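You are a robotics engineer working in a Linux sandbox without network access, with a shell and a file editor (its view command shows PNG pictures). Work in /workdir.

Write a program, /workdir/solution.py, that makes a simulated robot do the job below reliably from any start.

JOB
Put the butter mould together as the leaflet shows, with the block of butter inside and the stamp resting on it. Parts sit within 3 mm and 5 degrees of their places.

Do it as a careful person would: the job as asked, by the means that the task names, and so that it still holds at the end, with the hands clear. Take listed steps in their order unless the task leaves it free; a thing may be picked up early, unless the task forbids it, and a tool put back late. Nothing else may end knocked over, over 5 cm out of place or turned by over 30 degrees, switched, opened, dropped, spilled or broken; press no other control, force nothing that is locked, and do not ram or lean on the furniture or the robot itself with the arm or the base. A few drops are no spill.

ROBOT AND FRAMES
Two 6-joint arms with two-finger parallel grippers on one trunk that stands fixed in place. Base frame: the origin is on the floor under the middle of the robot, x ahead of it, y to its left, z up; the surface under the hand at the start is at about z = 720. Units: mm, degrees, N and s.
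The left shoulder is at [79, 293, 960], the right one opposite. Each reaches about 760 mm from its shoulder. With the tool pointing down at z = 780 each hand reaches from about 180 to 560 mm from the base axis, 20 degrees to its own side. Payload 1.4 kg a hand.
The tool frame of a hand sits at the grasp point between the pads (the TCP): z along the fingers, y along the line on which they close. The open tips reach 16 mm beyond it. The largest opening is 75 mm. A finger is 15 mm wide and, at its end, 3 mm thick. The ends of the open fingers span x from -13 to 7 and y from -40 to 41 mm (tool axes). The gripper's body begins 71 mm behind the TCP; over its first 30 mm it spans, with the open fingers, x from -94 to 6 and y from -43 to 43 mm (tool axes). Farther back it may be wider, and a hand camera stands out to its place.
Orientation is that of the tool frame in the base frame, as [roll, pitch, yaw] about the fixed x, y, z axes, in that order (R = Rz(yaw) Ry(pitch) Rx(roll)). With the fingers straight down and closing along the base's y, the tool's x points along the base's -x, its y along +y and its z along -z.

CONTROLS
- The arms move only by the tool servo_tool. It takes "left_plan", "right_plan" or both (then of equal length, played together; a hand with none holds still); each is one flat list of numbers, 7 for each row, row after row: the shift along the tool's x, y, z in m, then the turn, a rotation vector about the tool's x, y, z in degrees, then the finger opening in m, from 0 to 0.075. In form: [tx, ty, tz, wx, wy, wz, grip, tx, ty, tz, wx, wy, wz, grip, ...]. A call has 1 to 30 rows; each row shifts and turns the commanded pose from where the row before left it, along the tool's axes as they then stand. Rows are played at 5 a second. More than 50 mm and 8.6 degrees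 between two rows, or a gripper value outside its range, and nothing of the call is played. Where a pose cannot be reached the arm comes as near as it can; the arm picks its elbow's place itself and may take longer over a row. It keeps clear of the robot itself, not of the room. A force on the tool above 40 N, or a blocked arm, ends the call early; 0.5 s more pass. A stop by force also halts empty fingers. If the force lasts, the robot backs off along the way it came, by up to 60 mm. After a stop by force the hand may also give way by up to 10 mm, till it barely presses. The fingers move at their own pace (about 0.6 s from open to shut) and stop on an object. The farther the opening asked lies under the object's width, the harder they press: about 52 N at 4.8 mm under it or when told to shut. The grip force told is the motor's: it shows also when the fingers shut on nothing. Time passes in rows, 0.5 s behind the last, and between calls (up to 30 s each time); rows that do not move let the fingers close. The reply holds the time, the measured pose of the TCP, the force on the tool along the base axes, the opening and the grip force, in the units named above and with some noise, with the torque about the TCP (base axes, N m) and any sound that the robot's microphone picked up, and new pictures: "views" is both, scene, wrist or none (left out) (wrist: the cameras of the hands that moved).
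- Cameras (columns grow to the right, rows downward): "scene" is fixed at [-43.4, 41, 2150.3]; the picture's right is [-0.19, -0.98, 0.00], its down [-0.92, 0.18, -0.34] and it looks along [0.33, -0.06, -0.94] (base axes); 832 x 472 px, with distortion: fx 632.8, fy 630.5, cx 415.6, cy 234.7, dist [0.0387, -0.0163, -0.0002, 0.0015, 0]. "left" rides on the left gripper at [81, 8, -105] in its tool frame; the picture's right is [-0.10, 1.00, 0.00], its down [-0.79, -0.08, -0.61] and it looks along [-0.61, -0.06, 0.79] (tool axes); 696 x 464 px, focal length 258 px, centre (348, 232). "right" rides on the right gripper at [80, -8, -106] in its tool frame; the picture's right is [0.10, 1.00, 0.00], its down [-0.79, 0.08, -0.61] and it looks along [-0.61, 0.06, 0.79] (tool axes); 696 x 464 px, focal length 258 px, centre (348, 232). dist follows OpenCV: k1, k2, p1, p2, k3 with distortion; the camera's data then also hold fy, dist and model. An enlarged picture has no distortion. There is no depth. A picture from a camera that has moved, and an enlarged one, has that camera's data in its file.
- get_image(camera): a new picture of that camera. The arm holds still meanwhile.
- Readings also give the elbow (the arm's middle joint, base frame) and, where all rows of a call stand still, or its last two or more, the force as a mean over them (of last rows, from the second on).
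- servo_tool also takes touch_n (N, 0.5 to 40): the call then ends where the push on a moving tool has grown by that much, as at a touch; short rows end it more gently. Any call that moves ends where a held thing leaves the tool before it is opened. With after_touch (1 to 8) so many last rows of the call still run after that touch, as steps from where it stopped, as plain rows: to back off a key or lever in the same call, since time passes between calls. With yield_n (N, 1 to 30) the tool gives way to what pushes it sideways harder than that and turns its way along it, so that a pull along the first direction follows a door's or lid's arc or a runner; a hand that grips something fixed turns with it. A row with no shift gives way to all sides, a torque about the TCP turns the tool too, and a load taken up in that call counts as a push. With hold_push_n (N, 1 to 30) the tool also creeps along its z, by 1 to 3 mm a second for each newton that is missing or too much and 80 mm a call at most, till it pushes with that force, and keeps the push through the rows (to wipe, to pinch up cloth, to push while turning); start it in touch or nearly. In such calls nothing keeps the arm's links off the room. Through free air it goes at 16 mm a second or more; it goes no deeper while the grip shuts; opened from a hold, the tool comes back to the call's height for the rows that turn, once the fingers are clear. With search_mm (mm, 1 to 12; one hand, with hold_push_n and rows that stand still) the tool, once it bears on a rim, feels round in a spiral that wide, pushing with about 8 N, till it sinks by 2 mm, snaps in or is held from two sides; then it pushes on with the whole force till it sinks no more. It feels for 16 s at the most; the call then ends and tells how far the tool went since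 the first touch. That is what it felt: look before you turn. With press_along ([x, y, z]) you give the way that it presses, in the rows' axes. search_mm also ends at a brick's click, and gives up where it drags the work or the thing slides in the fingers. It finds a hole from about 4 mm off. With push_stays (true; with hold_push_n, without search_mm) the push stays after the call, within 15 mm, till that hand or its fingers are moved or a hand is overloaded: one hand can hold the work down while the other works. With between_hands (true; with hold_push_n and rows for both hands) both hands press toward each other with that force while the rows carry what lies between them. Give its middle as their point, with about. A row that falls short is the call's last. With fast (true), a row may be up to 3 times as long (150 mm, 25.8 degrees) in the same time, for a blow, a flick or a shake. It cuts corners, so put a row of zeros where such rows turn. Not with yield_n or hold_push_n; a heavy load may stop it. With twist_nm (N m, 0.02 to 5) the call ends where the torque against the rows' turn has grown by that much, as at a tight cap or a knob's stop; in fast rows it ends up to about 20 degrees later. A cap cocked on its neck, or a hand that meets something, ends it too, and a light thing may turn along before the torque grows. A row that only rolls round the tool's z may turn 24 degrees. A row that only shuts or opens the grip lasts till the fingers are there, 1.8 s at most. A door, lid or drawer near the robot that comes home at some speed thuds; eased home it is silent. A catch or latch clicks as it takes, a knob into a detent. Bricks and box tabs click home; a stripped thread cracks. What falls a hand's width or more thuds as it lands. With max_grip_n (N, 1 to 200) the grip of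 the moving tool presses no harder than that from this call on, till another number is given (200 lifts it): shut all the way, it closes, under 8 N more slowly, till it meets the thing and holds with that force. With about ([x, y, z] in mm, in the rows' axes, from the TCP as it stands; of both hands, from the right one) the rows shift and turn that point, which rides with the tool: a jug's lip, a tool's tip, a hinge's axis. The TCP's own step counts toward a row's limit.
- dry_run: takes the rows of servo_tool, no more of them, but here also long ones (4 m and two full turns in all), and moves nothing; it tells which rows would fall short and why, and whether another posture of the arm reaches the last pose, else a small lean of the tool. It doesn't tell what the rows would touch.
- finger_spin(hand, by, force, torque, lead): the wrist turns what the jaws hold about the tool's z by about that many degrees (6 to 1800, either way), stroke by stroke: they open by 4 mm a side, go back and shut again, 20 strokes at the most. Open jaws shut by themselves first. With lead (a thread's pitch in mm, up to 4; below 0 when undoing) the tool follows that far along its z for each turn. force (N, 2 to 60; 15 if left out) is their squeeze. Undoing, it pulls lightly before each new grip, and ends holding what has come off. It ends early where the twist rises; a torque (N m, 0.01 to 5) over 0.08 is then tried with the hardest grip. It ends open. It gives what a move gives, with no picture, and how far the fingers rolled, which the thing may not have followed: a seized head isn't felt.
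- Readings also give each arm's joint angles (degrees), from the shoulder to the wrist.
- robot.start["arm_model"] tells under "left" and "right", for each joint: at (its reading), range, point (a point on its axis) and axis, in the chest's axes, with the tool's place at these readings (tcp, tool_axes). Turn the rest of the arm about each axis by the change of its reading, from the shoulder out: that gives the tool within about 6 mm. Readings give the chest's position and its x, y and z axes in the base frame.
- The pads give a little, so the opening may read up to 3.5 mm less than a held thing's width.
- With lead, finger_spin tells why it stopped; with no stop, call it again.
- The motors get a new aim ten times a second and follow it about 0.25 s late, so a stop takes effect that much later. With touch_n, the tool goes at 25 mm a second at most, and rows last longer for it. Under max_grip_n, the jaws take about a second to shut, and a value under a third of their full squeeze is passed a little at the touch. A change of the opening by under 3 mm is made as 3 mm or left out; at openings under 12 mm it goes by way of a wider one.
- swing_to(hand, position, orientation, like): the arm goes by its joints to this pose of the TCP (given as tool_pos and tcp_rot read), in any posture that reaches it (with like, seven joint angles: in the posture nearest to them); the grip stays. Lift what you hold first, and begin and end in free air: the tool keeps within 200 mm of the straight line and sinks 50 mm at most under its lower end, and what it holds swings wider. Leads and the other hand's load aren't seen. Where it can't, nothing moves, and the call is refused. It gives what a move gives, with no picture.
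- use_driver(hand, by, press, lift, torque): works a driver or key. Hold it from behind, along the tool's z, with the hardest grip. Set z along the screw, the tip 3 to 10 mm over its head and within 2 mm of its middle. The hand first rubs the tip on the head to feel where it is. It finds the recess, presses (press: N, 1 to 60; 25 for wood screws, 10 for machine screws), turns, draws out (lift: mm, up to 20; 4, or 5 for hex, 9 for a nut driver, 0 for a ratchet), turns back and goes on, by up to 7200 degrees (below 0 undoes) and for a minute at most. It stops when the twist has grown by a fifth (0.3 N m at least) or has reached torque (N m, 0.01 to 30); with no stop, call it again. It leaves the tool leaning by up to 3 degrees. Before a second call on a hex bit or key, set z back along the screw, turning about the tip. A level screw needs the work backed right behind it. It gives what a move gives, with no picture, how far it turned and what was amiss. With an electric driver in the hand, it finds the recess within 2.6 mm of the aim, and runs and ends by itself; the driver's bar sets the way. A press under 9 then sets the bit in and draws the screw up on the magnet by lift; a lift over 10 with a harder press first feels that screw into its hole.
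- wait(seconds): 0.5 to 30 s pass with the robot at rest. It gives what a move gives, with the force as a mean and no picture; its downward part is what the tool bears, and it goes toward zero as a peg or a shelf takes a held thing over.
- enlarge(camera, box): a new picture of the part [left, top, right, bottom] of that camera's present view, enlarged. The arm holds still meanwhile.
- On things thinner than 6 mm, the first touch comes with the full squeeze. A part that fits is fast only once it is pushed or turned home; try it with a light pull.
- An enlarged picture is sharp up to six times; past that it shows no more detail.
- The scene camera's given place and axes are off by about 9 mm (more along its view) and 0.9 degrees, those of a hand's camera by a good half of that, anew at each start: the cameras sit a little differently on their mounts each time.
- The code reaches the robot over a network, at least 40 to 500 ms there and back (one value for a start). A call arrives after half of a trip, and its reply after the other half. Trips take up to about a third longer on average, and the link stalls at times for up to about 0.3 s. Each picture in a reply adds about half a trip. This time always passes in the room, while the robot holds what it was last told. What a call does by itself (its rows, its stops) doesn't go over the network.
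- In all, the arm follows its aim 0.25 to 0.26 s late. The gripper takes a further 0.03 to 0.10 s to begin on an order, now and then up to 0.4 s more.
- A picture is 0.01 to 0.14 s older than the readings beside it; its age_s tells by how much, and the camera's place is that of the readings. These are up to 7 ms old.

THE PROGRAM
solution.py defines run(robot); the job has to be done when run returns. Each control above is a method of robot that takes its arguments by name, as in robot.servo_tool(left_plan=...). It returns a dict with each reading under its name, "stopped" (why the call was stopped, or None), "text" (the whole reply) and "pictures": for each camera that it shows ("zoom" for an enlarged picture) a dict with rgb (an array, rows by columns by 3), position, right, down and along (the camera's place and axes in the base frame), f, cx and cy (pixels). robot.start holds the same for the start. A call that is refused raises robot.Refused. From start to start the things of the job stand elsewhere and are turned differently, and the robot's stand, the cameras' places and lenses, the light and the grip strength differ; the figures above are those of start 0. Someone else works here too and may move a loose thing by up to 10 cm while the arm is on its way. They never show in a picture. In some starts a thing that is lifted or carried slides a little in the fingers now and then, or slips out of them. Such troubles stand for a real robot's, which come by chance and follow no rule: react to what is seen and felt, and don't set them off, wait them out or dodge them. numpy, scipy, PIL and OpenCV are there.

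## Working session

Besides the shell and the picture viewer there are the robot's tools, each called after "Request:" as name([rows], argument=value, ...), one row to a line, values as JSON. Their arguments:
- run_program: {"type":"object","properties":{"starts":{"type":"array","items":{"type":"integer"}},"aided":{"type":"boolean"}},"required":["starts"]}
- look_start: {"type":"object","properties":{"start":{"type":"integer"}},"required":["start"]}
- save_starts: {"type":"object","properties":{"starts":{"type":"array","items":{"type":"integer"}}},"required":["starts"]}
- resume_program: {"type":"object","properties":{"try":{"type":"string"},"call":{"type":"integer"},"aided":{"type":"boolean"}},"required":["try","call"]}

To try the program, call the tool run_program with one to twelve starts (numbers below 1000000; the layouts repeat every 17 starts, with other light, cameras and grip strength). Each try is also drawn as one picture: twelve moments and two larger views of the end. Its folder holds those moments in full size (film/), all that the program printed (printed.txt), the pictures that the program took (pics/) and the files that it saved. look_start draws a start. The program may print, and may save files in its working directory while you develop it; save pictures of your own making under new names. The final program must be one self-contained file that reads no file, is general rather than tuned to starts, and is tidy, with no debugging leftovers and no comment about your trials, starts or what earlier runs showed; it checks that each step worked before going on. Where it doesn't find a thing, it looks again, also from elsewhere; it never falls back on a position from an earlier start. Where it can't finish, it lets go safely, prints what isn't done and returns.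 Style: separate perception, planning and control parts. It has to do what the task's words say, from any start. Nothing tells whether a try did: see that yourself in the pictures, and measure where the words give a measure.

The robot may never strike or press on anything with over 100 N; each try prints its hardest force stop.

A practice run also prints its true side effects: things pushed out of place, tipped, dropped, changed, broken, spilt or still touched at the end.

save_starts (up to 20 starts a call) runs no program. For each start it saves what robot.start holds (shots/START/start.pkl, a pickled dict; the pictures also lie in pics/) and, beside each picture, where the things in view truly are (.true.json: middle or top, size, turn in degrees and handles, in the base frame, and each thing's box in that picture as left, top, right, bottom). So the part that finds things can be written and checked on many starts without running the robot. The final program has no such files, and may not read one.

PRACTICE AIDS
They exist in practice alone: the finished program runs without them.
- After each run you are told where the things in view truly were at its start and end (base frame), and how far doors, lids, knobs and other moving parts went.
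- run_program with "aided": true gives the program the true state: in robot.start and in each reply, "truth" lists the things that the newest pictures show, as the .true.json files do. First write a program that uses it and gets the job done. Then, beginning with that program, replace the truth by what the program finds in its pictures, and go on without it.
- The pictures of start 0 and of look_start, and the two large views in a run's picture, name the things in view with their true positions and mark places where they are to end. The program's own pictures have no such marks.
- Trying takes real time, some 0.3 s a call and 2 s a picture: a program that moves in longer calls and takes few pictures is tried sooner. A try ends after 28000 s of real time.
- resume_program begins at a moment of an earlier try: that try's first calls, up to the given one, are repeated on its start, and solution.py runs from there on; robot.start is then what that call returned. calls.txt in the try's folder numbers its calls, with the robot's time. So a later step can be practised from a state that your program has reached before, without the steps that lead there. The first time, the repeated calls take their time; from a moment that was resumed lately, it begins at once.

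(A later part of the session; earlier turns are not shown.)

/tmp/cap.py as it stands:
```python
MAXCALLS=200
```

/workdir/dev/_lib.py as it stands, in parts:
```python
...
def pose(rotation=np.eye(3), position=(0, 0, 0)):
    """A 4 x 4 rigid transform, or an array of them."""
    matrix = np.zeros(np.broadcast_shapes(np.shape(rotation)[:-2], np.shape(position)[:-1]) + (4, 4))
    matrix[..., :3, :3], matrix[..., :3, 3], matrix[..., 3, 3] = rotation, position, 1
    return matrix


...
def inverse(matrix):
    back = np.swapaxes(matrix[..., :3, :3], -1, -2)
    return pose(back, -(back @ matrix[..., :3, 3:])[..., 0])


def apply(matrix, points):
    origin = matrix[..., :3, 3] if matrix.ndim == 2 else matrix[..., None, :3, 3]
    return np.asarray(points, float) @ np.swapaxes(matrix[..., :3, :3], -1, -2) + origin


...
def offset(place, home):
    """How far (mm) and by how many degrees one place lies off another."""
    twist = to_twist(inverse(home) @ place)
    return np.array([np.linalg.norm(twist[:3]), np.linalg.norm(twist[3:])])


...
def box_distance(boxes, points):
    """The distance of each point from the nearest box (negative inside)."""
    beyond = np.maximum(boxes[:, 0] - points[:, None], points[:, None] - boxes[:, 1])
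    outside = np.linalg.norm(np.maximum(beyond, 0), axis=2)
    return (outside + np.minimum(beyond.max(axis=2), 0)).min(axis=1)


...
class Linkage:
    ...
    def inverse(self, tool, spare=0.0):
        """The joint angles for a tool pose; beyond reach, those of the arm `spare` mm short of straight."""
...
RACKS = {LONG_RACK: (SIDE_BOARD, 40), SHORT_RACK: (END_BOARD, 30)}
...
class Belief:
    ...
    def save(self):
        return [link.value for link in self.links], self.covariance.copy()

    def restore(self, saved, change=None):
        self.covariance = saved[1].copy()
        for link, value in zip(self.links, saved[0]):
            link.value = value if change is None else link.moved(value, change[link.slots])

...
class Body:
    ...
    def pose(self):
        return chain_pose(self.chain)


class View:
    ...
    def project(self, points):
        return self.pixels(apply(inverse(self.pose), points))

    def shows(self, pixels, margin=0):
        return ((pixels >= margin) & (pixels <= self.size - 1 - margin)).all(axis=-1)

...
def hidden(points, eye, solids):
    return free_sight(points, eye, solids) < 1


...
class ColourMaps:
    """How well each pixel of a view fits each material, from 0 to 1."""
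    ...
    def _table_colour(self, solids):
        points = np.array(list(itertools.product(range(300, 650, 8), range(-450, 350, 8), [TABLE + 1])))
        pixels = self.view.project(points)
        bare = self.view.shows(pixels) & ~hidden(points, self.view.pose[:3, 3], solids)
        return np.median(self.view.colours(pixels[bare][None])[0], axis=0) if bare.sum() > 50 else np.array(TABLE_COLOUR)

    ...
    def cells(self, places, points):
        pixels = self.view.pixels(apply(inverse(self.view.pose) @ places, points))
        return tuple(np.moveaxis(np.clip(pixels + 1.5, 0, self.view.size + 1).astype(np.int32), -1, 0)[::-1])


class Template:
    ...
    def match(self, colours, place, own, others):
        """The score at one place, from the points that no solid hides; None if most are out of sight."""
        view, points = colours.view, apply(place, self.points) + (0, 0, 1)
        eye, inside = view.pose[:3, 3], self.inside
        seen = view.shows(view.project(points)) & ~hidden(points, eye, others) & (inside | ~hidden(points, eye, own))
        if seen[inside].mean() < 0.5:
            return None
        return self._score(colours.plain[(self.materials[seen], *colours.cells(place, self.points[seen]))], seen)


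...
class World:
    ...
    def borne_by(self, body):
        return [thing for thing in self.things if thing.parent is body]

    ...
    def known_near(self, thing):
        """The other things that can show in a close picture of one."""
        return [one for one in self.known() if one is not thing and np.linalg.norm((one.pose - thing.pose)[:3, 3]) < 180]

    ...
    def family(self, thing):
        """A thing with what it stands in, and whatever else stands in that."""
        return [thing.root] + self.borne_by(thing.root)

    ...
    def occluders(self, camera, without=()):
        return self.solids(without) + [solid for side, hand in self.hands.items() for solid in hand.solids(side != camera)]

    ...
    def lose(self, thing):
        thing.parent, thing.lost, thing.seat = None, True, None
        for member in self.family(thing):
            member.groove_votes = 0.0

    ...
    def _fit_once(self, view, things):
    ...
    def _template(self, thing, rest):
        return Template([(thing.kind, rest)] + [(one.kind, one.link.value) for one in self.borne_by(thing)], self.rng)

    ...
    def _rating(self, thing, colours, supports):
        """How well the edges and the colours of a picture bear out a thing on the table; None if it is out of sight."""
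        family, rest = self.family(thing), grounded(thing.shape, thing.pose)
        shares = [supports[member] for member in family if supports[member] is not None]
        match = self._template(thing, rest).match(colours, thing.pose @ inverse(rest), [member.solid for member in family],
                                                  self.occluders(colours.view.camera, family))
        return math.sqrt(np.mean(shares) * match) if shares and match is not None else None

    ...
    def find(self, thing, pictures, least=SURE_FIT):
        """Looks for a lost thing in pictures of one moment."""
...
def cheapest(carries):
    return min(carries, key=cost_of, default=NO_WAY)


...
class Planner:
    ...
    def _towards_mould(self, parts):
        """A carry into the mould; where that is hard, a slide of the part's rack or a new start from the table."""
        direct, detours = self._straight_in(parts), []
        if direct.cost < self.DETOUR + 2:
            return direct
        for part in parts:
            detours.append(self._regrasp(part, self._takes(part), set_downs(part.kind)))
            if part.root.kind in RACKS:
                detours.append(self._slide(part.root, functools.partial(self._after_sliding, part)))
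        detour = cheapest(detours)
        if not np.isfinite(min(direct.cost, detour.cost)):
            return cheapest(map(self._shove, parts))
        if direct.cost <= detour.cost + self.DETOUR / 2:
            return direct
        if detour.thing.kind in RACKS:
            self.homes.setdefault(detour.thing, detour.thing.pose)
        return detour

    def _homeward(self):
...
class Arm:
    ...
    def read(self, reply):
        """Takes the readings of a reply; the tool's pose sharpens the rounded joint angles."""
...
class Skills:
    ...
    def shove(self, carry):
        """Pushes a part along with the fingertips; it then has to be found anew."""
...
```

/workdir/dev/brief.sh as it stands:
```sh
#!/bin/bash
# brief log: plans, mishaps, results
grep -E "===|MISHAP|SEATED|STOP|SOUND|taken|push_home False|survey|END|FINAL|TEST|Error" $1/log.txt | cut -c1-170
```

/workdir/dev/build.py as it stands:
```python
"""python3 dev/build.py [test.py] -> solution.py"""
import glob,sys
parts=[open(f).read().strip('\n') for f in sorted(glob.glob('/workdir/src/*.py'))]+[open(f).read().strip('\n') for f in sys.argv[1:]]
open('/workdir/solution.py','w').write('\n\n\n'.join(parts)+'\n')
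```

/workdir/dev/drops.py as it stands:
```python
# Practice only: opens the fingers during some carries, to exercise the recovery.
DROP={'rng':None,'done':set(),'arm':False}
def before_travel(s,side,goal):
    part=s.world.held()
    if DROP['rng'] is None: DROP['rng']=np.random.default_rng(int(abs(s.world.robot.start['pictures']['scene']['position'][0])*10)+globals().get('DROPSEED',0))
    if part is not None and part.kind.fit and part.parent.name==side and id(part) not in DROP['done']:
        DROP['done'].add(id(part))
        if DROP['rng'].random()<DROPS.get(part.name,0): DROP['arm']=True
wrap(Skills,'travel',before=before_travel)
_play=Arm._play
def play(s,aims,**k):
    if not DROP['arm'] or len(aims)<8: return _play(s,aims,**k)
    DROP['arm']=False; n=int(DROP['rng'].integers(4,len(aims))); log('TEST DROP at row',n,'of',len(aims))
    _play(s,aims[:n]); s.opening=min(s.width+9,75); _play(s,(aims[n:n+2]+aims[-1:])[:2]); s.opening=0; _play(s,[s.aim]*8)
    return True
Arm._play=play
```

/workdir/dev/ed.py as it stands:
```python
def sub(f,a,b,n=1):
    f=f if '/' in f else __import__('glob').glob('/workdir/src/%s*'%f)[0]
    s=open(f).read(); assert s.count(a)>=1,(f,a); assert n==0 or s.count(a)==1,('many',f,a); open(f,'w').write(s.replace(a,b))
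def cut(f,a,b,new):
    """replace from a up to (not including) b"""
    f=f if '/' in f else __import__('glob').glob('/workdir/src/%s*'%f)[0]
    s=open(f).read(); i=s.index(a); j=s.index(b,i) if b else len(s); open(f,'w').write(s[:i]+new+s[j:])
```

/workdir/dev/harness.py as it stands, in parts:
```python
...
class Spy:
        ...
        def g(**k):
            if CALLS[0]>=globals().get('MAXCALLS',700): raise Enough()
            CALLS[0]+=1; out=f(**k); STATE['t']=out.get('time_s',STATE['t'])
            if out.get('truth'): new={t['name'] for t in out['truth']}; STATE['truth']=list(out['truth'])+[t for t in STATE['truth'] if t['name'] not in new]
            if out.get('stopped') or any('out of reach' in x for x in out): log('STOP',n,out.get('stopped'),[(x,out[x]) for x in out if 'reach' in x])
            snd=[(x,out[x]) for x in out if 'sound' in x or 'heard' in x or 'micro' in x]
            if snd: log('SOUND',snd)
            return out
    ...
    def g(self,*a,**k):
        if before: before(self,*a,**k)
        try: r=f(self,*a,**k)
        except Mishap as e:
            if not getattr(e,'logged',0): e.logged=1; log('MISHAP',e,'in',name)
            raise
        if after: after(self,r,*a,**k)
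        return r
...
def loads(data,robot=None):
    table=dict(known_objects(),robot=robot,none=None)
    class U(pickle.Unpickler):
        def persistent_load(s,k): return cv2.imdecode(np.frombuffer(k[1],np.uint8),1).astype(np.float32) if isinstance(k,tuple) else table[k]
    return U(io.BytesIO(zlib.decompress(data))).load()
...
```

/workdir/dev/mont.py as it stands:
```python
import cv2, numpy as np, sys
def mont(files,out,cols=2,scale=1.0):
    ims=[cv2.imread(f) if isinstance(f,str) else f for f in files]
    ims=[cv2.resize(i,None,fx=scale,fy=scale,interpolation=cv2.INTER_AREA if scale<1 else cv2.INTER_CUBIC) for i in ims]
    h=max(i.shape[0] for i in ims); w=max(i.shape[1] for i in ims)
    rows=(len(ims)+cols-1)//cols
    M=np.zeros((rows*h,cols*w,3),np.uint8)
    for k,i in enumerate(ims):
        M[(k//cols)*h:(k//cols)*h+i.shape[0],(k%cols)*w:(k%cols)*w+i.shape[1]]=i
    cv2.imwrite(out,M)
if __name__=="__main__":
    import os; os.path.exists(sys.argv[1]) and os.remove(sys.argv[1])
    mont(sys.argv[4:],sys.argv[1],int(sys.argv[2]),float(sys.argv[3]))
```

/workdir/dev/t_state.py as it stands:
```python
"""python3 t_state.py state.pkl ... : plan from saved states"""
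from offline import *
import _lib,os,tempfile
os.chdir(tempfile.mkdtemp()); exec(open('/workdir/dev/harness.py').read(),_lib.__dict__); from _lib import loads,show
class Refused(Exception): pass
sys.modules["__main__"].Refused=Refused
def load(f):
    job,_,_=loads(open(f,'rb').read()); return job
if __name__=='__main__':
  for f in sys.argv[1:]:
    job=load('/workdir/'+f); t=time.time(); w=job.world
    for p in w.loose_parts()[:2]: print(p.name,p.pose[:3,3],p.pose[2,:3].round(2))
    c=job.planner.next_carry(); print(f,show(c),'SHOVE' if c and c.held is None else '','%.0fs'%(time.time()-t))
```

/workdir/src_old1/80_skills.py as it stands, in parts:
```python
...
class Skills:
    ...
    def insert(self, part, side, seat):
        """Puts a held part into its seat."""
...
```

View /workdir/runs/036_start1/film.png

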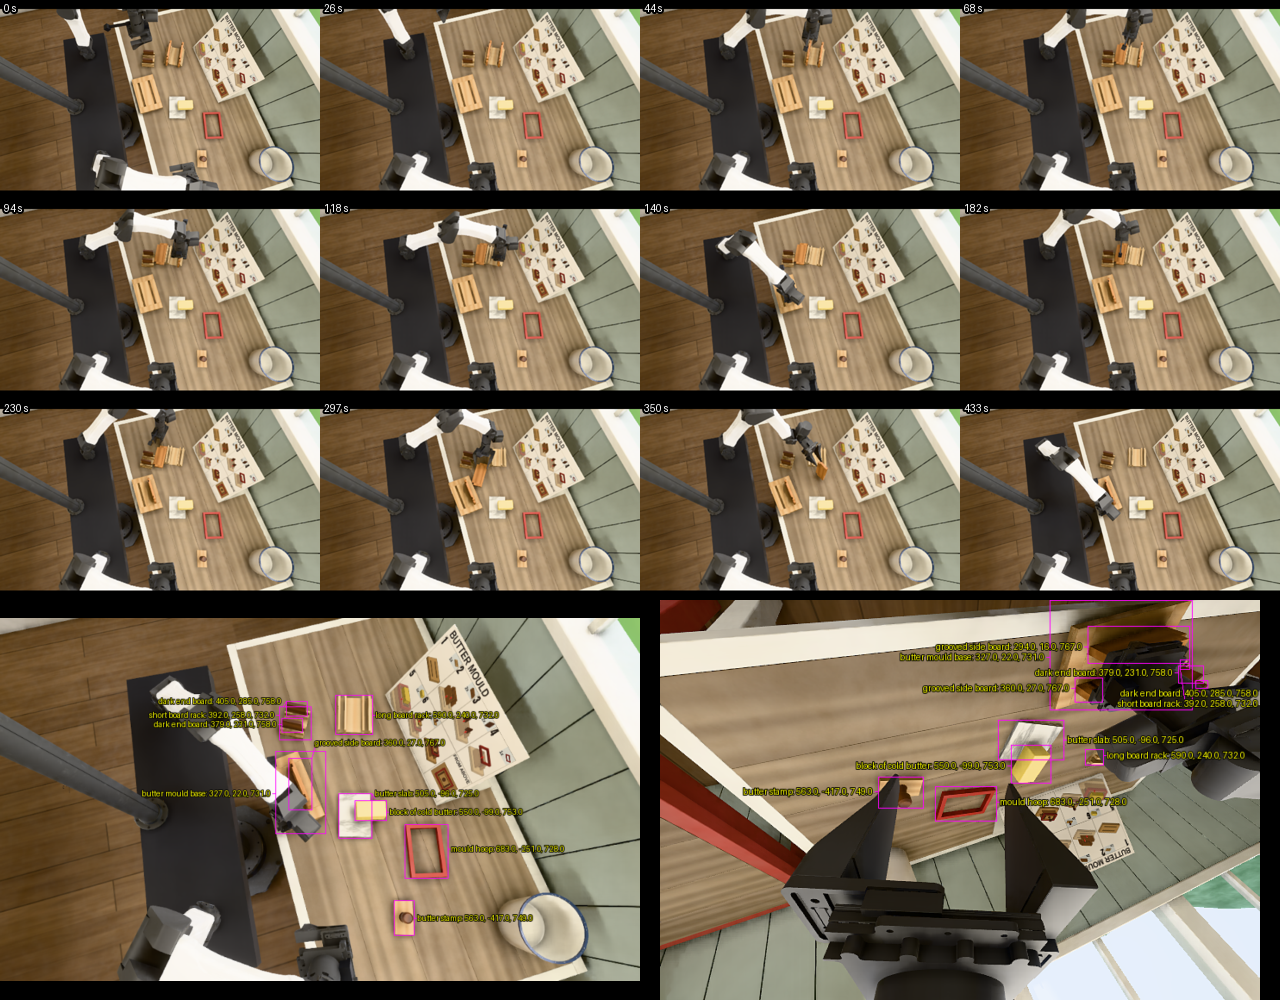

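```bash
cd /workdir; bash dev/brief.sh runs/023_start10 | cut -c1-200 | tail -40; cat dev/span.sh; bash dev/span.sh runs/023_start10 252 330 | cut -c1-180 | head -120
```

```text
[295 571s] === PLAN butter left cost 3.7 [  3.    0.4  51.    0.    6.3 179.9] SEAT [0. 0.]
[324 630s] MISHAP the fingers did not get round the butter in take
[325 633s] === PLAN butter left cost 3.3 [ 0.4  0.  51.7  0.  30.   0. ] SEAT [0. 0.]
[345 665s] MISHAP the fingers did not close on the butter in take
[346 670s] === PLAN butter right cost 6.3 [  4.9   0.3  49.6  31.1   6.2 176.5] SEAT [0. 0.]
[353 684s] MISHAP the butter is not where it was in take
[364 692s]  survey 176 lost ['butter']
[374 707s]  survey 194 lost ['butter']
[385 725s]  survey 212 lost ['butter']
[390 744s]  survey 218 lost ['butter']
[398 761s]  survey 230 lost ['butter']
[403 781s]  survey 237 lost ['butter']
[408 799s]  survey 243 lost ['butter']
[417 815s]  survey 257 lost ['butter']
[428 831s]  survey 275 lost ['butter']
[428 831s] MISHAP the butter is nowhere to be seen in _advance
[438 845s]  survey 293 lost ['butter']
[448 860s]  survey 311 lost ['butter']
[459 878s]  survey 329 lost ['butter']
[464 897s]  survey 335 lost ['butter']
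[472 914s]  survey 347 lost ['butter']
[483 934s]  survey 365 lost ['butter']
[488 955s]  survey 371 lost ['butter']
[497 971s]  survey 385 lost ['butter']
[502 987s]  survey 391 lost ['butter']
[502 987s] MISHAP the butter is nowhere to be seen in _advance
[512 998s]  survey 409 lost ['butter']
[522 1013s]  survey 427 lost ['butter']
[533 1031s]  survey 445 lost ['butter']
[538 1049s]  survey 451 lost ['butter']
[549 1066s]  survey 469 lost ['butter']
[560 1088s]  survey 487 lost ['butter']
[569 1109s]  survey 501 lost ['butter']
[578 1127s]  survey 515 lost ['base', 'butter']
[589 1147s]  survey 533 lost ['base', 'butter']
[589 1147s] MISHAP the base is nowhere to be seen in _advance
[599 1167s]  survey 551 lost ['base', 'butter']
[609 1188s]  survey 569 lost ['base', 'butter']
[620 1212s]  survey 587 lost ['base', 'butter']
[620 1212s] END real 2710 s cpu 336 s
#!/bin/bash
# span.sh rundir from to
awk -v a=$2 -v b=$3 '{n=substr($1,2)+0} n>=a && n<=b' $1/log.txt | cut -c1-${4:-135}
[252 480s] STOP servo_tool stopped in row 26 (left hand): the held thing left the tool; the commanded pose is now the measured one []
[252 480s] MISHAP the butter left the fingers in travel
[252 480s]  > rise
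[252 480s]  > rise
[257 487s]    look 117 s B=0.80 LR=0.78 S=0.69 S=0.90 SR=0.88 E=0.76 E=0.94 H=0.83 Lf=0.99 St=0.90 Sl=0.59 B(-6,3,0) Sl(-1,-0,-1)
[257 487s]    look 118 l B=0.70 LR=0.86 S=0.96 S=0.88 SR=0.87 E=0.89 E=0.94 H=0.96 Lf=1.00 St=0.92 Sl=0.56 B(-6,3,-0) Sl(-1,-0,-1)
[257 487s]    look 119 r B=0.90 LR=0.96 S=1.00 S=0.91 SR=0.95 E=0.97 E=1.00 H=0.99 Lf=0.80 St=0.73 Sl=0.64 B(-5,4,-0) Sl(-0,1,-1)
[260 487s]    look 120 s Bu=0.69 Bu(-2,0,-0)
[260 487s]    look 121 l Bu=0.37 Bu(-2,0,-0)
[260 487s]    look 122 r Bu=0.45 Bu(-2,0,-0)
[260 487s]    look 123 s Bu=0.99 Bu(-2,0,-0)
[260 487s]    look 124 l Bu=0.60 Bu(-2,0,-1)
[260 487s]    look 125 r Bu=0.94 Bu(-2,1,0)
[260 487s]  find butter True [ 333.6 -161.7  729.3] 175 tilt 17 (-2,1,0)
[260 487s]      ratings Ts64 Ts62 Ts71 Ts76 Ts75 Ts0 Ts0 Ts74
[260 487s]  survey 128 lost []
[260 487s] === PLAN butter left cost 1.4 [  3.  -0.  51.   0.   0. 180.] SEAT [0. 0.]
[264 507s]    look 129 l Bu=0.80 Bu(-3,-1,-0)
[266 509s]    look 130 l Bu=0.89 Bu(-4,-2,-0)
[273 523s]    look 131 l Bu=0.93 Bu(-4,-2,-1)
[277 532s] MISHAP the fingers did not close on the butter in take
[277 532s]  > rise
[278 536s]  > rise
[278 536s] === PLAN butter right cost 2.3 [  4.   -0.   50.4  15.7  -0.  179.3] SEAT [0. 0.]
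[283 550s]    look 132 r Bu=0.36 Bu(-5,-5,0)
[284 550s]    look 133 r Bu=0.53 Bu(-2,-0,1)
[286 553s]    look 134 r Bu=0.59 Bu(-2,0,-1)
[287 553s]    look 135 r Bu=0.52 Bu(1,0,-3)
[290 559s]    look 136 r Bu=0.12 Bu(1,0,-3)
[291 559s]    look 137 r Bu=0.54 Bu(2,-1,-4)
[294 566s] MISHAP the fingers did not close on the butter in take
[294 566s]  > rise
[294 566s]  > rise
[295 571s] === PLAN butter left cost 3.7 [  3.    0.4  51.    0.    6.3 179.9] SEAT [0. 0.]
[300 584s]    look 138 l Bu=0.76 Bu(0,-3,-11)
[302 588s]    look 139 l Bu=0.24 Bu(0,-3,-11)
[303 588s]    look 140 l Bu=0.47 Bu(0,-3,-11)
[304 588s]    look 141 r Bu=0.54 Bu(0,-1,-7)
[309 601s]    look 142 l Bu=0.66 Bu(3,-5,-7)
[310 601s]    look 143 l Bu=0.72 Bu(3,-5,-7)
[316 614s]    look 144 l Bu=0.62 Bu(3,-5,-7)
[317 614s]    look 145 l Bu=0.55 Bu(-1,-4,-4)
[323 627s]    look 146 l Bu=0.72 Bu(-3,-5,-4)
[324 630s] MISHAP the fingers did not get round the butter in take
[324 630s]  > rise
[325 633s]  > rise
[325 633s] === PLAN butter left cost 3.3 [ 0.4  0.  51.7  0.  30.   0. ] SEAT [0. 0.]
[329 643s]    look 147 l Bu=0.66 Bu(-5,-4,-4)
[330 643s]    look 148 l Bu=0.16 Bu(-5,-4,-4)
```

```bash
cd /workdir; R=runs/023_start10; python3 dev/mont.py /tmp/m.png 3 0.62 $R/ov_12{3,4,5}.jpg $R/ov_131.jpg $R/ov_135.jpg $R/ov_143.jpg $R/ov_174.jpg $R/ov_513.jpg $R/ov_531.jpg; bash dev/span.sh $R 569 589 | cut -c1-180 | head -50
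```

```text
[569 1109s]    look 495 s Bu=0.34 Bu(-1,5,-5)
[569 1109s]    look 496 l Bu=0.15 Bu(-1,5,-5)
[569 1109s]    look 497 s Bu=0.43 Bu(-1,5,-5)
[569 1109s]    look 498 l Bu=0.12 Bu(-1,5,-5)
[569 1109s]  find butter False   
[569 1109s]      ratings Ts0 Ts0 Ts64 Ts0 Ts0 Ts0 Ts0 Ts54
[569 1109s]  survey 501 lost ['butter']
[574 1127s]    look 502 s B=0.79 LR=0.79 S=0.94 S=0.63 SR=0.87 E=- E=1.00 H=0.79 Lf=1.00 St=0.88 Sl=0.57 B(-6,5,-0) Sl(-1,2,-1)
[574 1127s]    look 503 l B=0.73 LR=0.90 S=0.95 S=0.99 SR=0.93 E=0.99 E=- H=0.93 Lf=1.00 St=- Sl=- B(-6,5,-0) Sl(-1,2,-1)
[574 1127s]    look 504 r B=0.88 LR=0.96 S=1.00 S=0.92 SR=0.96 E=0.95 E=1.00 H=1.00 Lf=0.97 St=0.80 Sl=0.60 B(-6,5,-0) Sl(-1,-0,-1)
[574 1127s]  find base False   
[576 1127s]    look 505 s Bu=0.48 Bu(-7,6,8)
[576 1127s]    look 506 r Bu=0.26 Bu(-7,6,8)
[576 1127s]    look 507 s Bu=0.43 Bu(-7,6,8)
[576 1127s]    look 508 r Bu=0.22 Bu(-7,6,8)
[578 1127s]    look 509 s Bu=0.24 Bu(-3,9,-4)
[578 1127s]    look 510 r Bu=0.00 Bu(-3,9,-4)
[578 1127s]    look 511 s Bu=0.25 Bu(-3,9,-4)
[578 1127s]    look 512 r Bu=0.37 Bu(-3,9,-4)
[578 1127s]  find butter False   
[578 1127s]      ratings Ts56 Ts65 Ts64 Ts70 Ts52 Ts67 Ts0 Ts64
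[578 1127s]  survey 515 lost ['base', 'butter']
[583 1147s]  find base False   
[583 1147s]    look 516 s LR=0.85 SR=0.89 Lf=0.99 St=0.88 Sl=0.61 LR(-12,6,-0) Sl(-1,0,-1)
[583 1147s]    look 517 l LR=0.92 SR=0.89 Lf=0.93 St=0.97 Sl=0.55 LR(-12,6,-0) Sl(-1,0,-1)
[583 1147s]    look 518 r LR=- SR=- Lf=0.97 St=0.81 Sl=0.86 LR(-12,6,-0) Sl(-1,-0,-1)
[583 1147s]  find base False   
[586 1147s]    look 519 s Bu=0.50 Bu(-6,5,5)
[586 1147s]    look 520 l Bu=0.22 Bu(-6,5,5)
[586 1147s]    look 521 r Bu=0.68 Bu(-6,5,5)
[586 1147s]    look 522 s Bu=0.29 Bu(-6,5,5)
[586 1147s]    look 523 l Bu=0.16 Bu(-6,5,5)
[586 1147s]    look 524 r Bu=0.80 Bu(-5,5,4)
[589 1147s]    look 525 s Bu=0.44 Bu(-6,5,5)
[589 1147s]    look 526 l Bu=0.26 Bu(-6,5,5)
[589 1147s]    look 527 r Bu=0.68 Bu(-6,5,5)
[589 1147s]    look 528 s Bu=0.33 Bu(-6,5,5)
[589 1147s]    look 529 l Bu=0.30 Bu(-6,5,5)
[589 1147s]    look 530 r Bu=0.76 Bu(-6,5,4)
[589 1147s]  find butter False   
[589 1147s]      ratings Ts70 Ts52 Ts70 Ts0 Ts0 Ts0 Ts60 Tr56
[589 1147s]  survey 533 lost ['base', 'butter']
[589 1147s] MISHAP the base is nowhere to be seen in _advance
[589 1147s]  > rise
[589 1147s]  > rise
```

View /tmp/m.png

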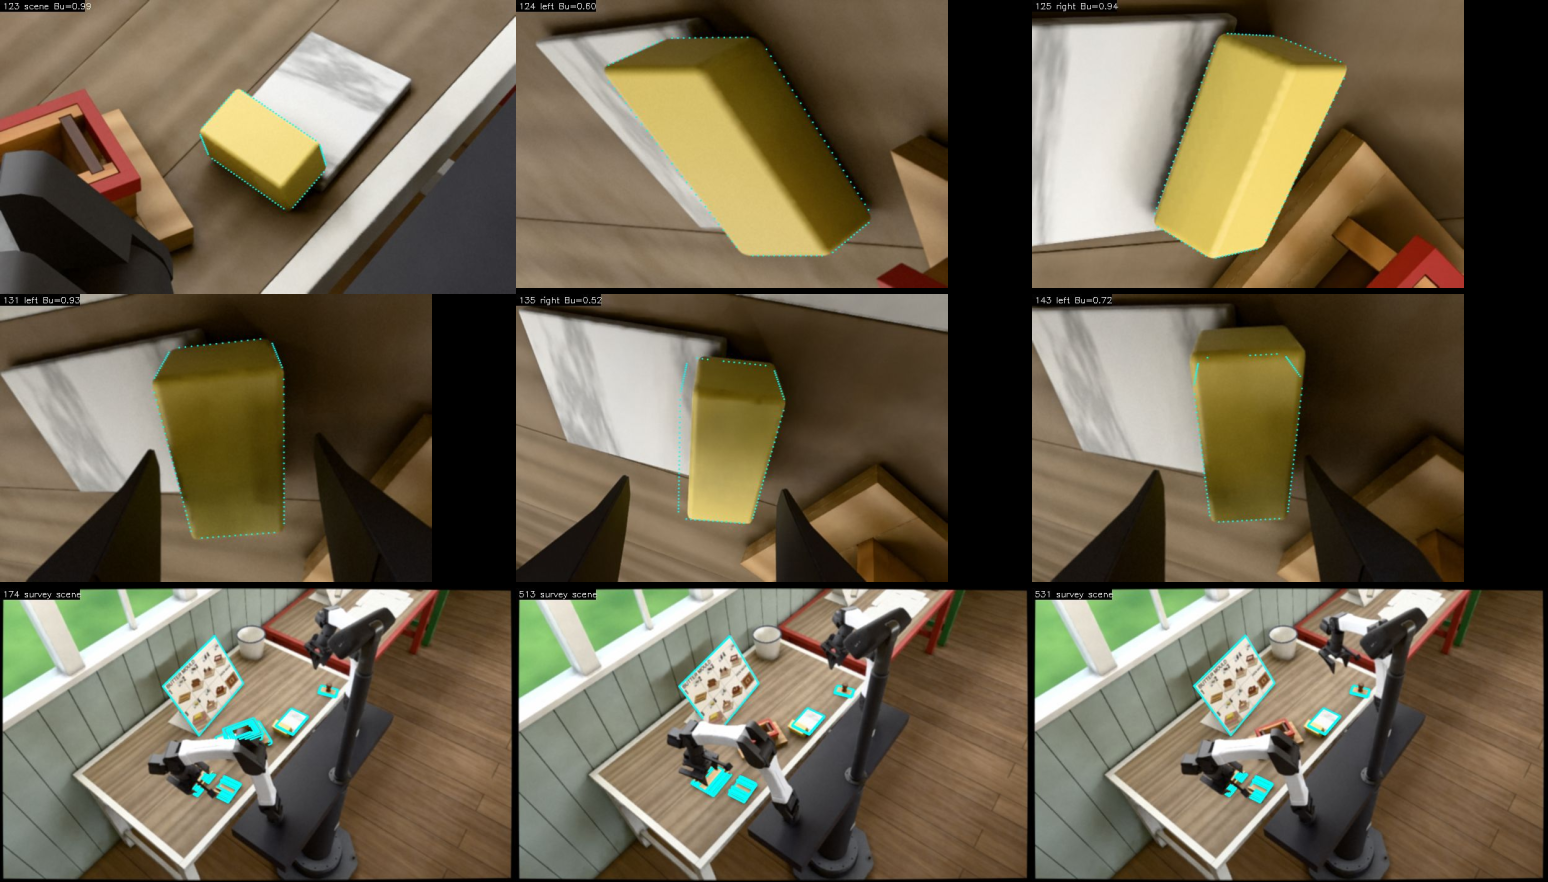

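```bash
cd /workdir/dev; cat t_find.py; ls ../runs/*/find_*.pkl | wc -l; cat > t_base.py <<'EOF'
from t_state import *
import _lib
for f in sys.argv[1:]:
    w,thing,views,truth=loads(open('/workdir/'+f,'rb').read())
    if w.base.lost: continue
    pics=[ColourMaps(v,w.occluders(v.camera)) for v in views]; o=[]
    for c in pics:
        pr=w.belief.save(); s=w._fit_once(c.view,w.family(w.base)); r=[w._rating(w.base,c,s) for _ in range(3)]; w.belief.restore(pr)
        o.append('/'.join('-' if x is None else '%.0f'%(100*x) for x in r))
    was=w.base.pose; w.lose(w.base); w._confirm=lambda *a:1; _lib.STATE['finds']=99
    ok=w.find(w.base,pics)
    print(f[5:],len(w.borne_by(w.base)),*o,ok,offset(w.base.pose,was),' '.join(_lib.STATE['trials']),flush=True)
EOF
cd ..; export OMP_NUM_THREADS=1; F=$(ls runs/023*/find_*.pkl runs/022*/find_*.pkl | awk 'NR%2==0' | head -16); cd dev; python3 t_base.py $F
```

```text
"""t_find.py find_NNN.pkl ...: replays a search offline."""
import sys,os; sys.path.insert(0,'/workdir/dev'); os.chdir('/workdir')
files=[os.path.abspath(f) for f in sys.argv[1:]]
import glob
src='\n\n'.join(open(f).read() for f in sorted(glob.glob('/workdir/src/*.py'))+['dev/harness.py'])
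os.makedirs('/tmp/off',exist_ok=True); os.chdir('/tmp/off'); exec(compile(src,'all','exec'))
from mont import mont
tiles=[]
def tile(w,view,th,text):
    im=np.clip(view.image,0,255).astype(np.uint8)[...,::-1]; c=view.project(apply(th.pose,th.shape.middle)); r=max(30,130*view.focal[0]/apply(inverse(view.pose)@th.pose,th.shape.middle)[2]); k=130/r
    im=cv2.warpAffine(im,np.array([[k,0,130-k*c[0]],[0,k,130-k*c[1]]]),(260,260),flags=cv2.INTER_CUBIC)
    for u in EdgeSamples(w.belief,view,[th],w.occluders(view.camera)).pixel: cv2.circle(im,tuple(np.int32(((u-c)*k+130)*16)),10,(255,255,0),-1,cv2.LINE_AA,4)
    cv2.putText(im,text,(4,14),0,0.45,(255,255,255),1); return im
for f in files:
    w,th,views,STATE['truth']=loads(open(f,'rb').read()); t=time.time()
    pics=[ColourMaps(v,w.occluders(v.camera)) for v in views]; prior=w.belief.save(); T=[]; STATE['trials']=[]
    for source,place,fr in w._candidates(th,pics):
        r=w._try_place(th,source,place,fr,pics); T.append((r,STATE['trials'][-1]+truth_error(w,th),w.belief.save())); w.belief.restore(prior)
    T.sort(key=lambda t:-t[0]); name=f.split('start')[-1].replace('/find','').replace('.pkl','')
    print(name,th.name,' '.join(t[1] for t in T[:4]),'%.0fs'%(time.time()-t),flush=True)
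    if T: w.belief.restore(T[0][2]); tiles+=[tile(w,v,th,name+' '+T[0][1]) for v in views]
mont(tiles,'/tmp/m.jpg',6)
23
023_start10/find_257.pkl 5 64/58/59 65/62/63 52/49/51 False [0. 0.] r0 l60 l50 l0 l51 l47
023_start10/find_368.pkl 5 -/-/- 60/60/63 50/53/51 False [0. 0.] r0 l57 r0 l0 l0 l55
023_start10/find_390.pkl 5 68/66/65 62/61/62 52/51/49 False [0. 0.] r60 s49 l0 l0 l52 l0
023_start10/find_403.pkl 5 -/-/- 66/64/63 51/54/48 False [0. 0.] r0 l59 r0 r0 s0 s0
023_start10/find_413.pkl 5 56/57/58 -/-/- 50/52/52 False [0. 0.] r0 l0 l0 l45 l0 r0
023_start10/find_432.pkl 5 62/62/66 60/64/65 50/51/52 False [0. 0.] r60 l49 l51 l51 r0 l60
023_start10/find_453.pkl 5 64/61/63 66/65/63 53/58/56 False [0. 0.] r62 l0 l49 l61 l49 r53
023_start11/find_086.pkl 0 85/85/86 86/88/87 87/85/85 True [  0. 180.] s83
023_start3/find_248.pkl 4 84/84/85 78/76/79 77/77/76 True [0.6 0.3] s78 l78 l79 l79 s0 l43
023_start3/find_350.pkl 5 82/84/82 77/75/75 69/70/72 True [0.2 0.1] s74 s60 l74 l42 l49 s54ls: cannot access 'runs/022*/find_*.pkl': No such file or directory
```

```bash
cd /workdir/dev; cat > /tmp/t.py <<'EOF'
import sys; sys.path.insert(0,'/workdir/dev')
from t_state import *
from mont import mont
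tiles=[]
for f in ('runs/023_start10/find_257.pkl','runs/023_start3/find_350.pkl'):
    w,thing,views,truth=loads(open('/workdir/'+f,'rb').read())
    for v in views:
        c=ColourMaps(v,w.occluders(v.camera)); T=w._template(w.base,np.eye(4)); place=w.base.pose
        val=np.abs(T.unwanted-c.plain[(T.materials,*c.cells(place,T.points))])
        print(v.camera,c._table_colour(w.occluders(v.camera)),[(int(T.materials[g>0][0]),int(g.sum()),round(float(val[g>0].mean()),2)) for g in T.groups.T])
        im=np.clip(v.image,0,255).astype(np.uint8)[...,::-1]; cc=v.project(apply(place,(0,0,40))); r=150*v.focal[0]/apply(inverse(v.pose)@place,(0,0,40))[2]; k=220/r
        im=cv2.warpAffine(im,np.array([[k,0,220-k*cc[0]],[0,k,220-k*cc[1]]]),(440,440),flags=cv2.INTER_CUBIC)
        for u,x,m in zip(v.project(apply(place,T.points)),val,T.inside): cv2.circle(im,tuple(np.int32((u-cc)*k+220)),1+int(m),(0,255,0) if x>.5 else (255,0,0),-1)
        tiles.append(im)
mont(tiles,'/tmp/m.jpg',3)
EOF
python3 /tmp/t.py
```

```text
scene [175.  152.6 126. ] [(1, 70, 0.29), (3, 70, 0.09), (3, 70, 0.43), (4, 70, 0.4), (4, 70, 0.73), (5, 70, 0.54), (0, 40, 0.36), (1, 40, 0.79)]
left [126.7 107.2  83.3] [(1, 70, 0.59), (3, 70, 0.63), (3, 70, 0.6), (4, 61, 0.61), (4, 70, 0.54), (5, 70, 0.68), (0, 40, 0.31), (1, 40, 0.71)]
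right [131.6 110.8  85.8] [(1, 70, 0.62), (3, 70, 0.57), (3, 70, 0.62), (4, 70, 0.87), (4, 70, 0.52), (5, 70, 0.71), (0, 40, 0.28), (1, 40, 0.8)]
scene [156.7 128.4  95.6] [(1, 70, 0.84), (3, 70, 0.85), (3, 70, 0.57), (4, 70, 0.82), (4, 70, 0.88), (5, 70, 0.89), (0, 40, 0.43), (1, 40, 0.91)]
left [130.4 106.2  76.7] [(1, 70, 0.66), (3, 70, 0.59), (3, 70, 0.54), (4, 70, 0.57), (4, 69, 0.62), (5, 70, 0.69), (0, 40, 0.27), (1, 40, 0.67)]
right [130.2 102.1  69.6] [(1, 70, 0.83), (3, 70, 0.64), (3, 70, 0.34), (4, 70, 0.51), (4, 70, 0.51), (5, 70, 0.54), (0, 40, 0.25), (1, 40, 0.72)]
```

View /tmp/m.jpg

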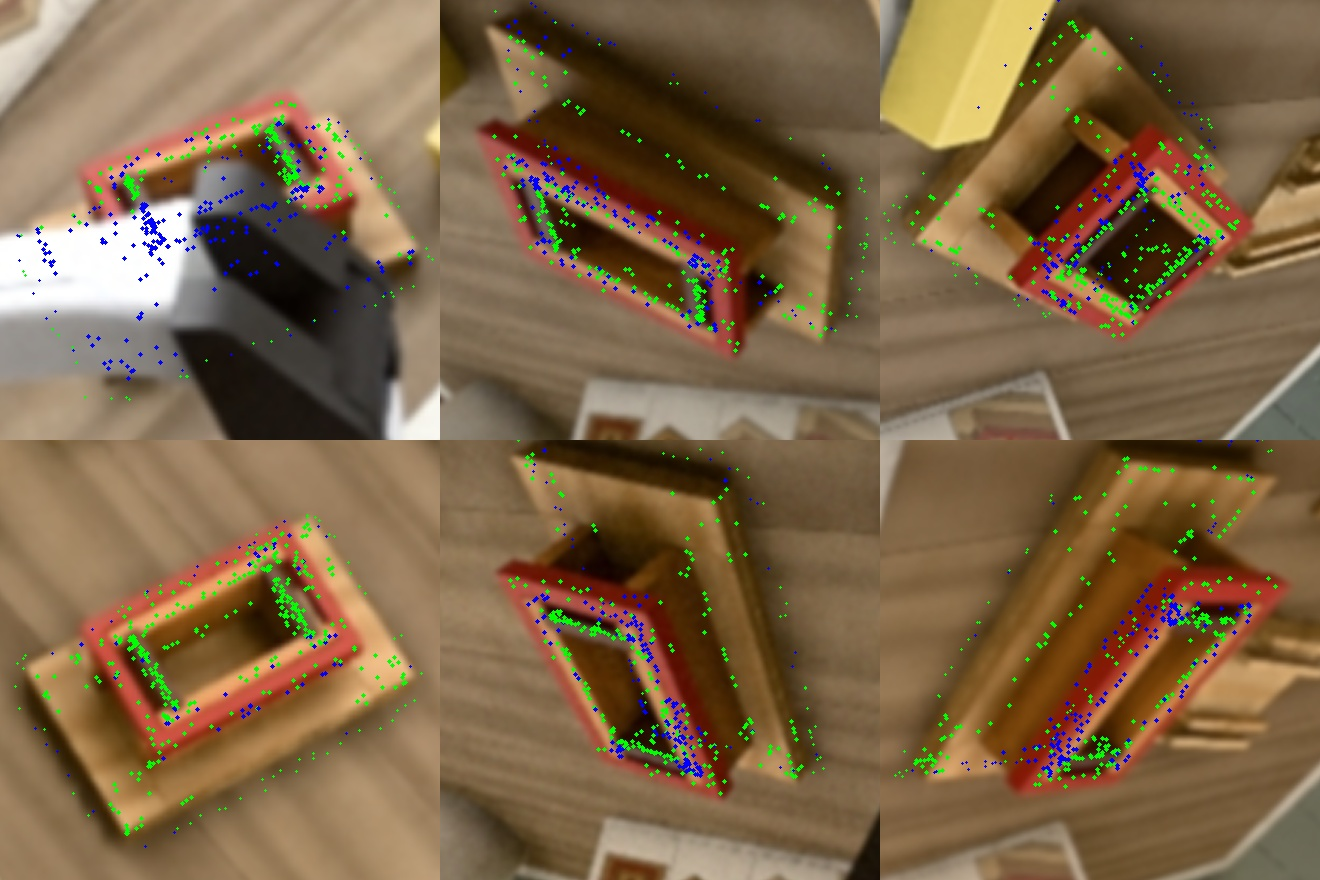

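```bash
cd /workdir; cat > /tmp/e.py <<'EOF'
import sys; sys.path.insert(0,'/workdir/dev')
from ed import *
sub('40','[(one.kind, one.link.value) for one in self.borne_by(thing)], self.rng)','[(one.kind, rest @ one.link.value) for one in self.borne_by(thing)], self.rng)')
sub('35','''        eye, inside = view.pose[:3, 3], self.inside
        seen = view.shows(view.project(points)) & ~hidden(points, eye, others) & (inside | ~hidden(points, eye, own))
        if seen[inside].mean() < 0.5:
            return None
''','''        seen = view.shows(view.project(points)) & ~hidden(points, view.pose[:3, 3], others)
        if seen[self.inside].mean() < 0.5:
            return None
        for frame, boxes in own:
            seen &= (box_distance(boxes, apply(inverse(frame), points)) < 2) | ~hidden(points, view.pose[:3, 3], [(frame, boxes)])
''')
sub('62','''            return cheapest(map(self._shove, parts))
        if direct.cost <= detour.cost + self.DETOUR / 2:
            return direct
        if detour.thing.kind in RACKS:
            self.homes.setdefault(detour.thing, detour.thing.pose)
        return detour
''','''            detour = cheapest(map(self._shove, parts))
        if direct.cost <= detour.cost + self.DETOUR / 2:
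            return direct
        for thing in self.world.known_near(detour.thing) if detour.held is None else [detour.thing]:
            if thing.kind in RACKS:
                self.homes.setdefault(thing, thing.pose)
        return detour
''')
sub('62','"""A carry into the mould; where that is hard, a slide of the part\'s rack or a new start from the table."""','"""A carry into the mould; where that is hard, a slide of the part\'s rack, a new start from the table or a shove."""')
EOF
python3 /tmp/e.py; export OMP_NUM_THREADS=1; F=$(ls runs/023*/find_*.pkl | awk 'NR%2==0' | head -16); cd dev; python3 t_base.py $F; cat all_detect.sh; cat t_detect.py
```

```text
023_start10/find_257.pkl 5 69/72/69 81/79/80 86/84/86 True [  1.1 179.9] r77 l76 l0 l50 l50 l47
023_start10/find_368.pkl 5 -/-/- 80/82/84 84/85/84 True [0.4 0.1] r80 l81 r72 l49 l0 l54
023_start10/find_390.pkl 5 84/83/86 81/81/82 87/87/84 True [  0.8 179.9] r81 s53 l57 l59 l58 l0
023_start10/find_403.pkl 5 -/-/- 84/82/80 84/84/83 True [  0.7 179.9] r82 l82 r82 r0 s0 s0
023_start10/find_413.pkl 5 71/73/72 -/79/- 86/86/84 True [0.2 0.1] r77 l0 l0 l46 l50 r56
023_start10/find_432.pkl 5 71/69/75 77/79/81 82/85/84 True [  0.7 179.9] r77 l0 l50 l50 r77 l78
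023_start10/find_453.pkl 5 69/71/72 80/79/78 85/85/85 True [  0.7 180. ] r78 l0 l50 l77 l49 r60
023_start11/find_086.pkl 0 85/85/86 86/88/87 87/85/85 True [  0. 180.] s83
023_start3/find_248.pkl 4 86/86/87 84/82/84 85/86/86 True [0.2 0.2] s84
023_start3/find_350.pkl 5 87/90/88 83/83/82 77/78/80 True [0.2 0.1] s80 s63 l80 l0 l48 s0
cd /workdir/dev; export OMP_NUM_THREADS=1 OPENBLAS_NUM_THREADS=1
timeout 550 python3 t_detect.py 17 18 19 20 21 22 23 24 25 > /tmp/a.txt & sleep 1; timeout 550 python3 t_detect.py 26 27 28 29 30 31 32 33 > /tmp/b.txt; wait; cat /tmp/a.txt /tmp/b.txt
from offline import *
from mont import mont
import os
_t=World._try_place; _f=World.find; _m=Template.match; LOG=[]; O=[]; M=[]
def m(self,*a):
    r=_m(self,*a); M.append('%s%s'%(a[0].view.camera[0],'-' if r is None else '%.0f'%(100*r))); return r
Template.match=m
def tp(self,thing,*a):
    M.clear(); r=_t(self,thing,*a); e=error(thing,TR); LOG.append((r,'%.2f(%s)%s'%(r,''.join(M),'' if e is None else '[%.0f/%.0f]'%e),e)); return r
def f(self,th,*a):
    LOG.clear(); v=_f(self,th,*a); L=sorted(LOG,key=lambda t:-t[0]); e=error(th,TR) if v else None
    if not v or len(L)>1 or (e and (e[0]>45 or abs(e[1])>4)):
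        wrong=[l for l in L[1:] if l[2] and (l[2][0]>45 or abs(l[2][1])>8)]
        O.append('%s:%s %s'%(th.name[:5],'' if v else 'NONE',' '.join(l[1] for l in L[:1]+wrong[:1])))
    return v
World._try_place=tp; World.find=f
for n in map(int,sys.argv[1:]):
    t0=time.time(); R,arms,w,cal=parked(n); TR=LAYOUTS[n%17]; O.clear()
    pics=w.survey()
    E=[e for e in (error(th,TR) for th in w.known()) if e]
    print(n,all(cal),'LOST' ,[t.name for t in w.lost()],'err %.0f/%.0f'%tuple(np.abs(E).max(0)),' | '.join(O),'%.0fs'%(time.time()-t0),flush=True)
    mont([overlay(w,p.view,w.known()) for p in pics],f'/tmp/det{n}.png',2)
```

```bash
cd /workdir; bash dev/all_detect.sh | cut -c1-330
```

```text
17 True LOST [] err 2/0 long : 0.82(s87)[6/0] 0.58(s73)[370/63] | butte: 0.79(r84s75l68)[2/-0] 0.00(r71)[12/-24] | slab: 0.84(s80l79r-)[1/0] 0.00(s36)[23/-81] 13s
18 True LOST [] err 4/1 long : 0.80(s93)[9/-0] 0.65(s74)[405/-64] 8s
19 True LOST [] err 6/1 leafl: 0.82(s85l84r84) | stamp: 0.72(s85l-r-)[1/0] 0.51(s65l9r44)[1018/-83] | slab: 0.81(s87l-r-)[1/1] 0.64(s70l-r-)[32/-8] 13s
20 True LOST [] err 3/1 long : 0.80(s88)[9/0] 0.61(s66)[10/-68] | short: 0.76(s70)[7/0] 0.63(s54)[16/89] 8s
21 True LOST [] err 5/1 base: 0.80(s95)[5/0] 0.60(s56)[26/-89] | long : 0.81(s91)[2/0] 0.64(s71)[12/88] 8s
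22 True LOST [] err 6/1 base: 0.81(s94)[17/-0] 0.63(s74)[62/-86] 8s
23 True LOST [] err 7/1 base: 0.82(s93)[27/-0] | long : 0.82(s90)[26/0] 0.65(s62)[46/67] 8s
24 True LOST [] err 12/1 long : 0.80(s92)[18/-0] 0.64(s62)[39/-67] 7s
25 True LOST [] err 5/1 base: 0.81(s94)[20/0] 0.69(s73)[63/0] | stamp: 0.82(r89s-l-)[5/0] 0.69(r73s-l-)[22/-85] 12s
26 True LOST [] err 10/1 long : 0.80(s86)[9/0] 0.65(s63)[11/78] | short: 0.81(s88)[8/-0] 0.59(s69)[444/-7] | butte: 0.84(s87l-r-)[7/-0] 0.64(s71l-r-)[13/-23] 13s
27 True LOST [] err 33/80 long : 0.79(s87)[11/0] 0.66(s70)[18/-90] | short: 0.81(s85)[9/2] 0.65(s59)[9/-88] | hoop:NONE 0.00(s62)[411/-83] 0.00(s58)[424/-82] | slab: 0.76(s80l-r-)[33/-80] 0.75(s92l-r69)[45/2] 10s
28 True LOST [] err 5/1 base:NONE 0.62(s60)[377/-73] 0.62(s66)[342/27] | short:NONE 0.58(s58)[762/-2] 0.57(s63)[702/-2] | hoop: 0.82(s91)[9/1] 0.63(s60)[37/-90] | base: 0.78(r93s49l85)[1/-0] 0.61(r73s39l56)[61/-0] | butte: 0.81(s85l83r67)[0/0] 0.50(s75l73r38)[46/66] 16s
29 True LOST ['short rack'] err 7/1 base: 0.81(s94)[12/-0] 0.63(s63)[94/-0] | long :NONE 0.00(s-)[12/-0] 0.00(s68)[372/10] | short:NONE 0.61(s43)[889/-40] 0.59(s57)[270/67] | short:NONE 0.61(r78s-l51)[467/-27] 0.52(r64s-l26)[477/13] | butte: 0.82(s80l-r-)[7/-0] 0.66(s69l-r-)[13/8] 16s
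30 True LOST [] err 4/1 long : 0.81(s92) | hoop:NONE 0.00(s-)[36/90] | leafl: 0.83(s83l81r80) 9s
31 True LOST [] err 6/1 long : 0.80(s90)[17/0] 0.63(s60)[38/80] 8s
32 True LOST [] err 7/1 long : 0.83(s90)[12/1] 7s
33 True LOST [] err 4/1 long : 0.80(s84)[24/-0] 0.66(s64)[64/77] | short: 0.81(s83)[22/-0] 0.67(s74)[425/-17] 8s
```

```bash
cd /workdir; sed -i "s/n=int(DROP\['rng'\].integers(4,len(aims)))/n=3+int((len(aims)-3)*DROP['rng'].random()**1.4)/" dev/drops.py; printf 'MAXCALLS=850\nDROPS={"side board":0.6,"end board":0.7,"hoop":0.6,"butter":0.8,"stamp":0.9}\nJob.MOST_REPEATS=2\n' > /tmp/cap.py; python3 dev/build.py dev/harness.py dev/drops.py /tmp/cap.py
```

```text
(no output)
```

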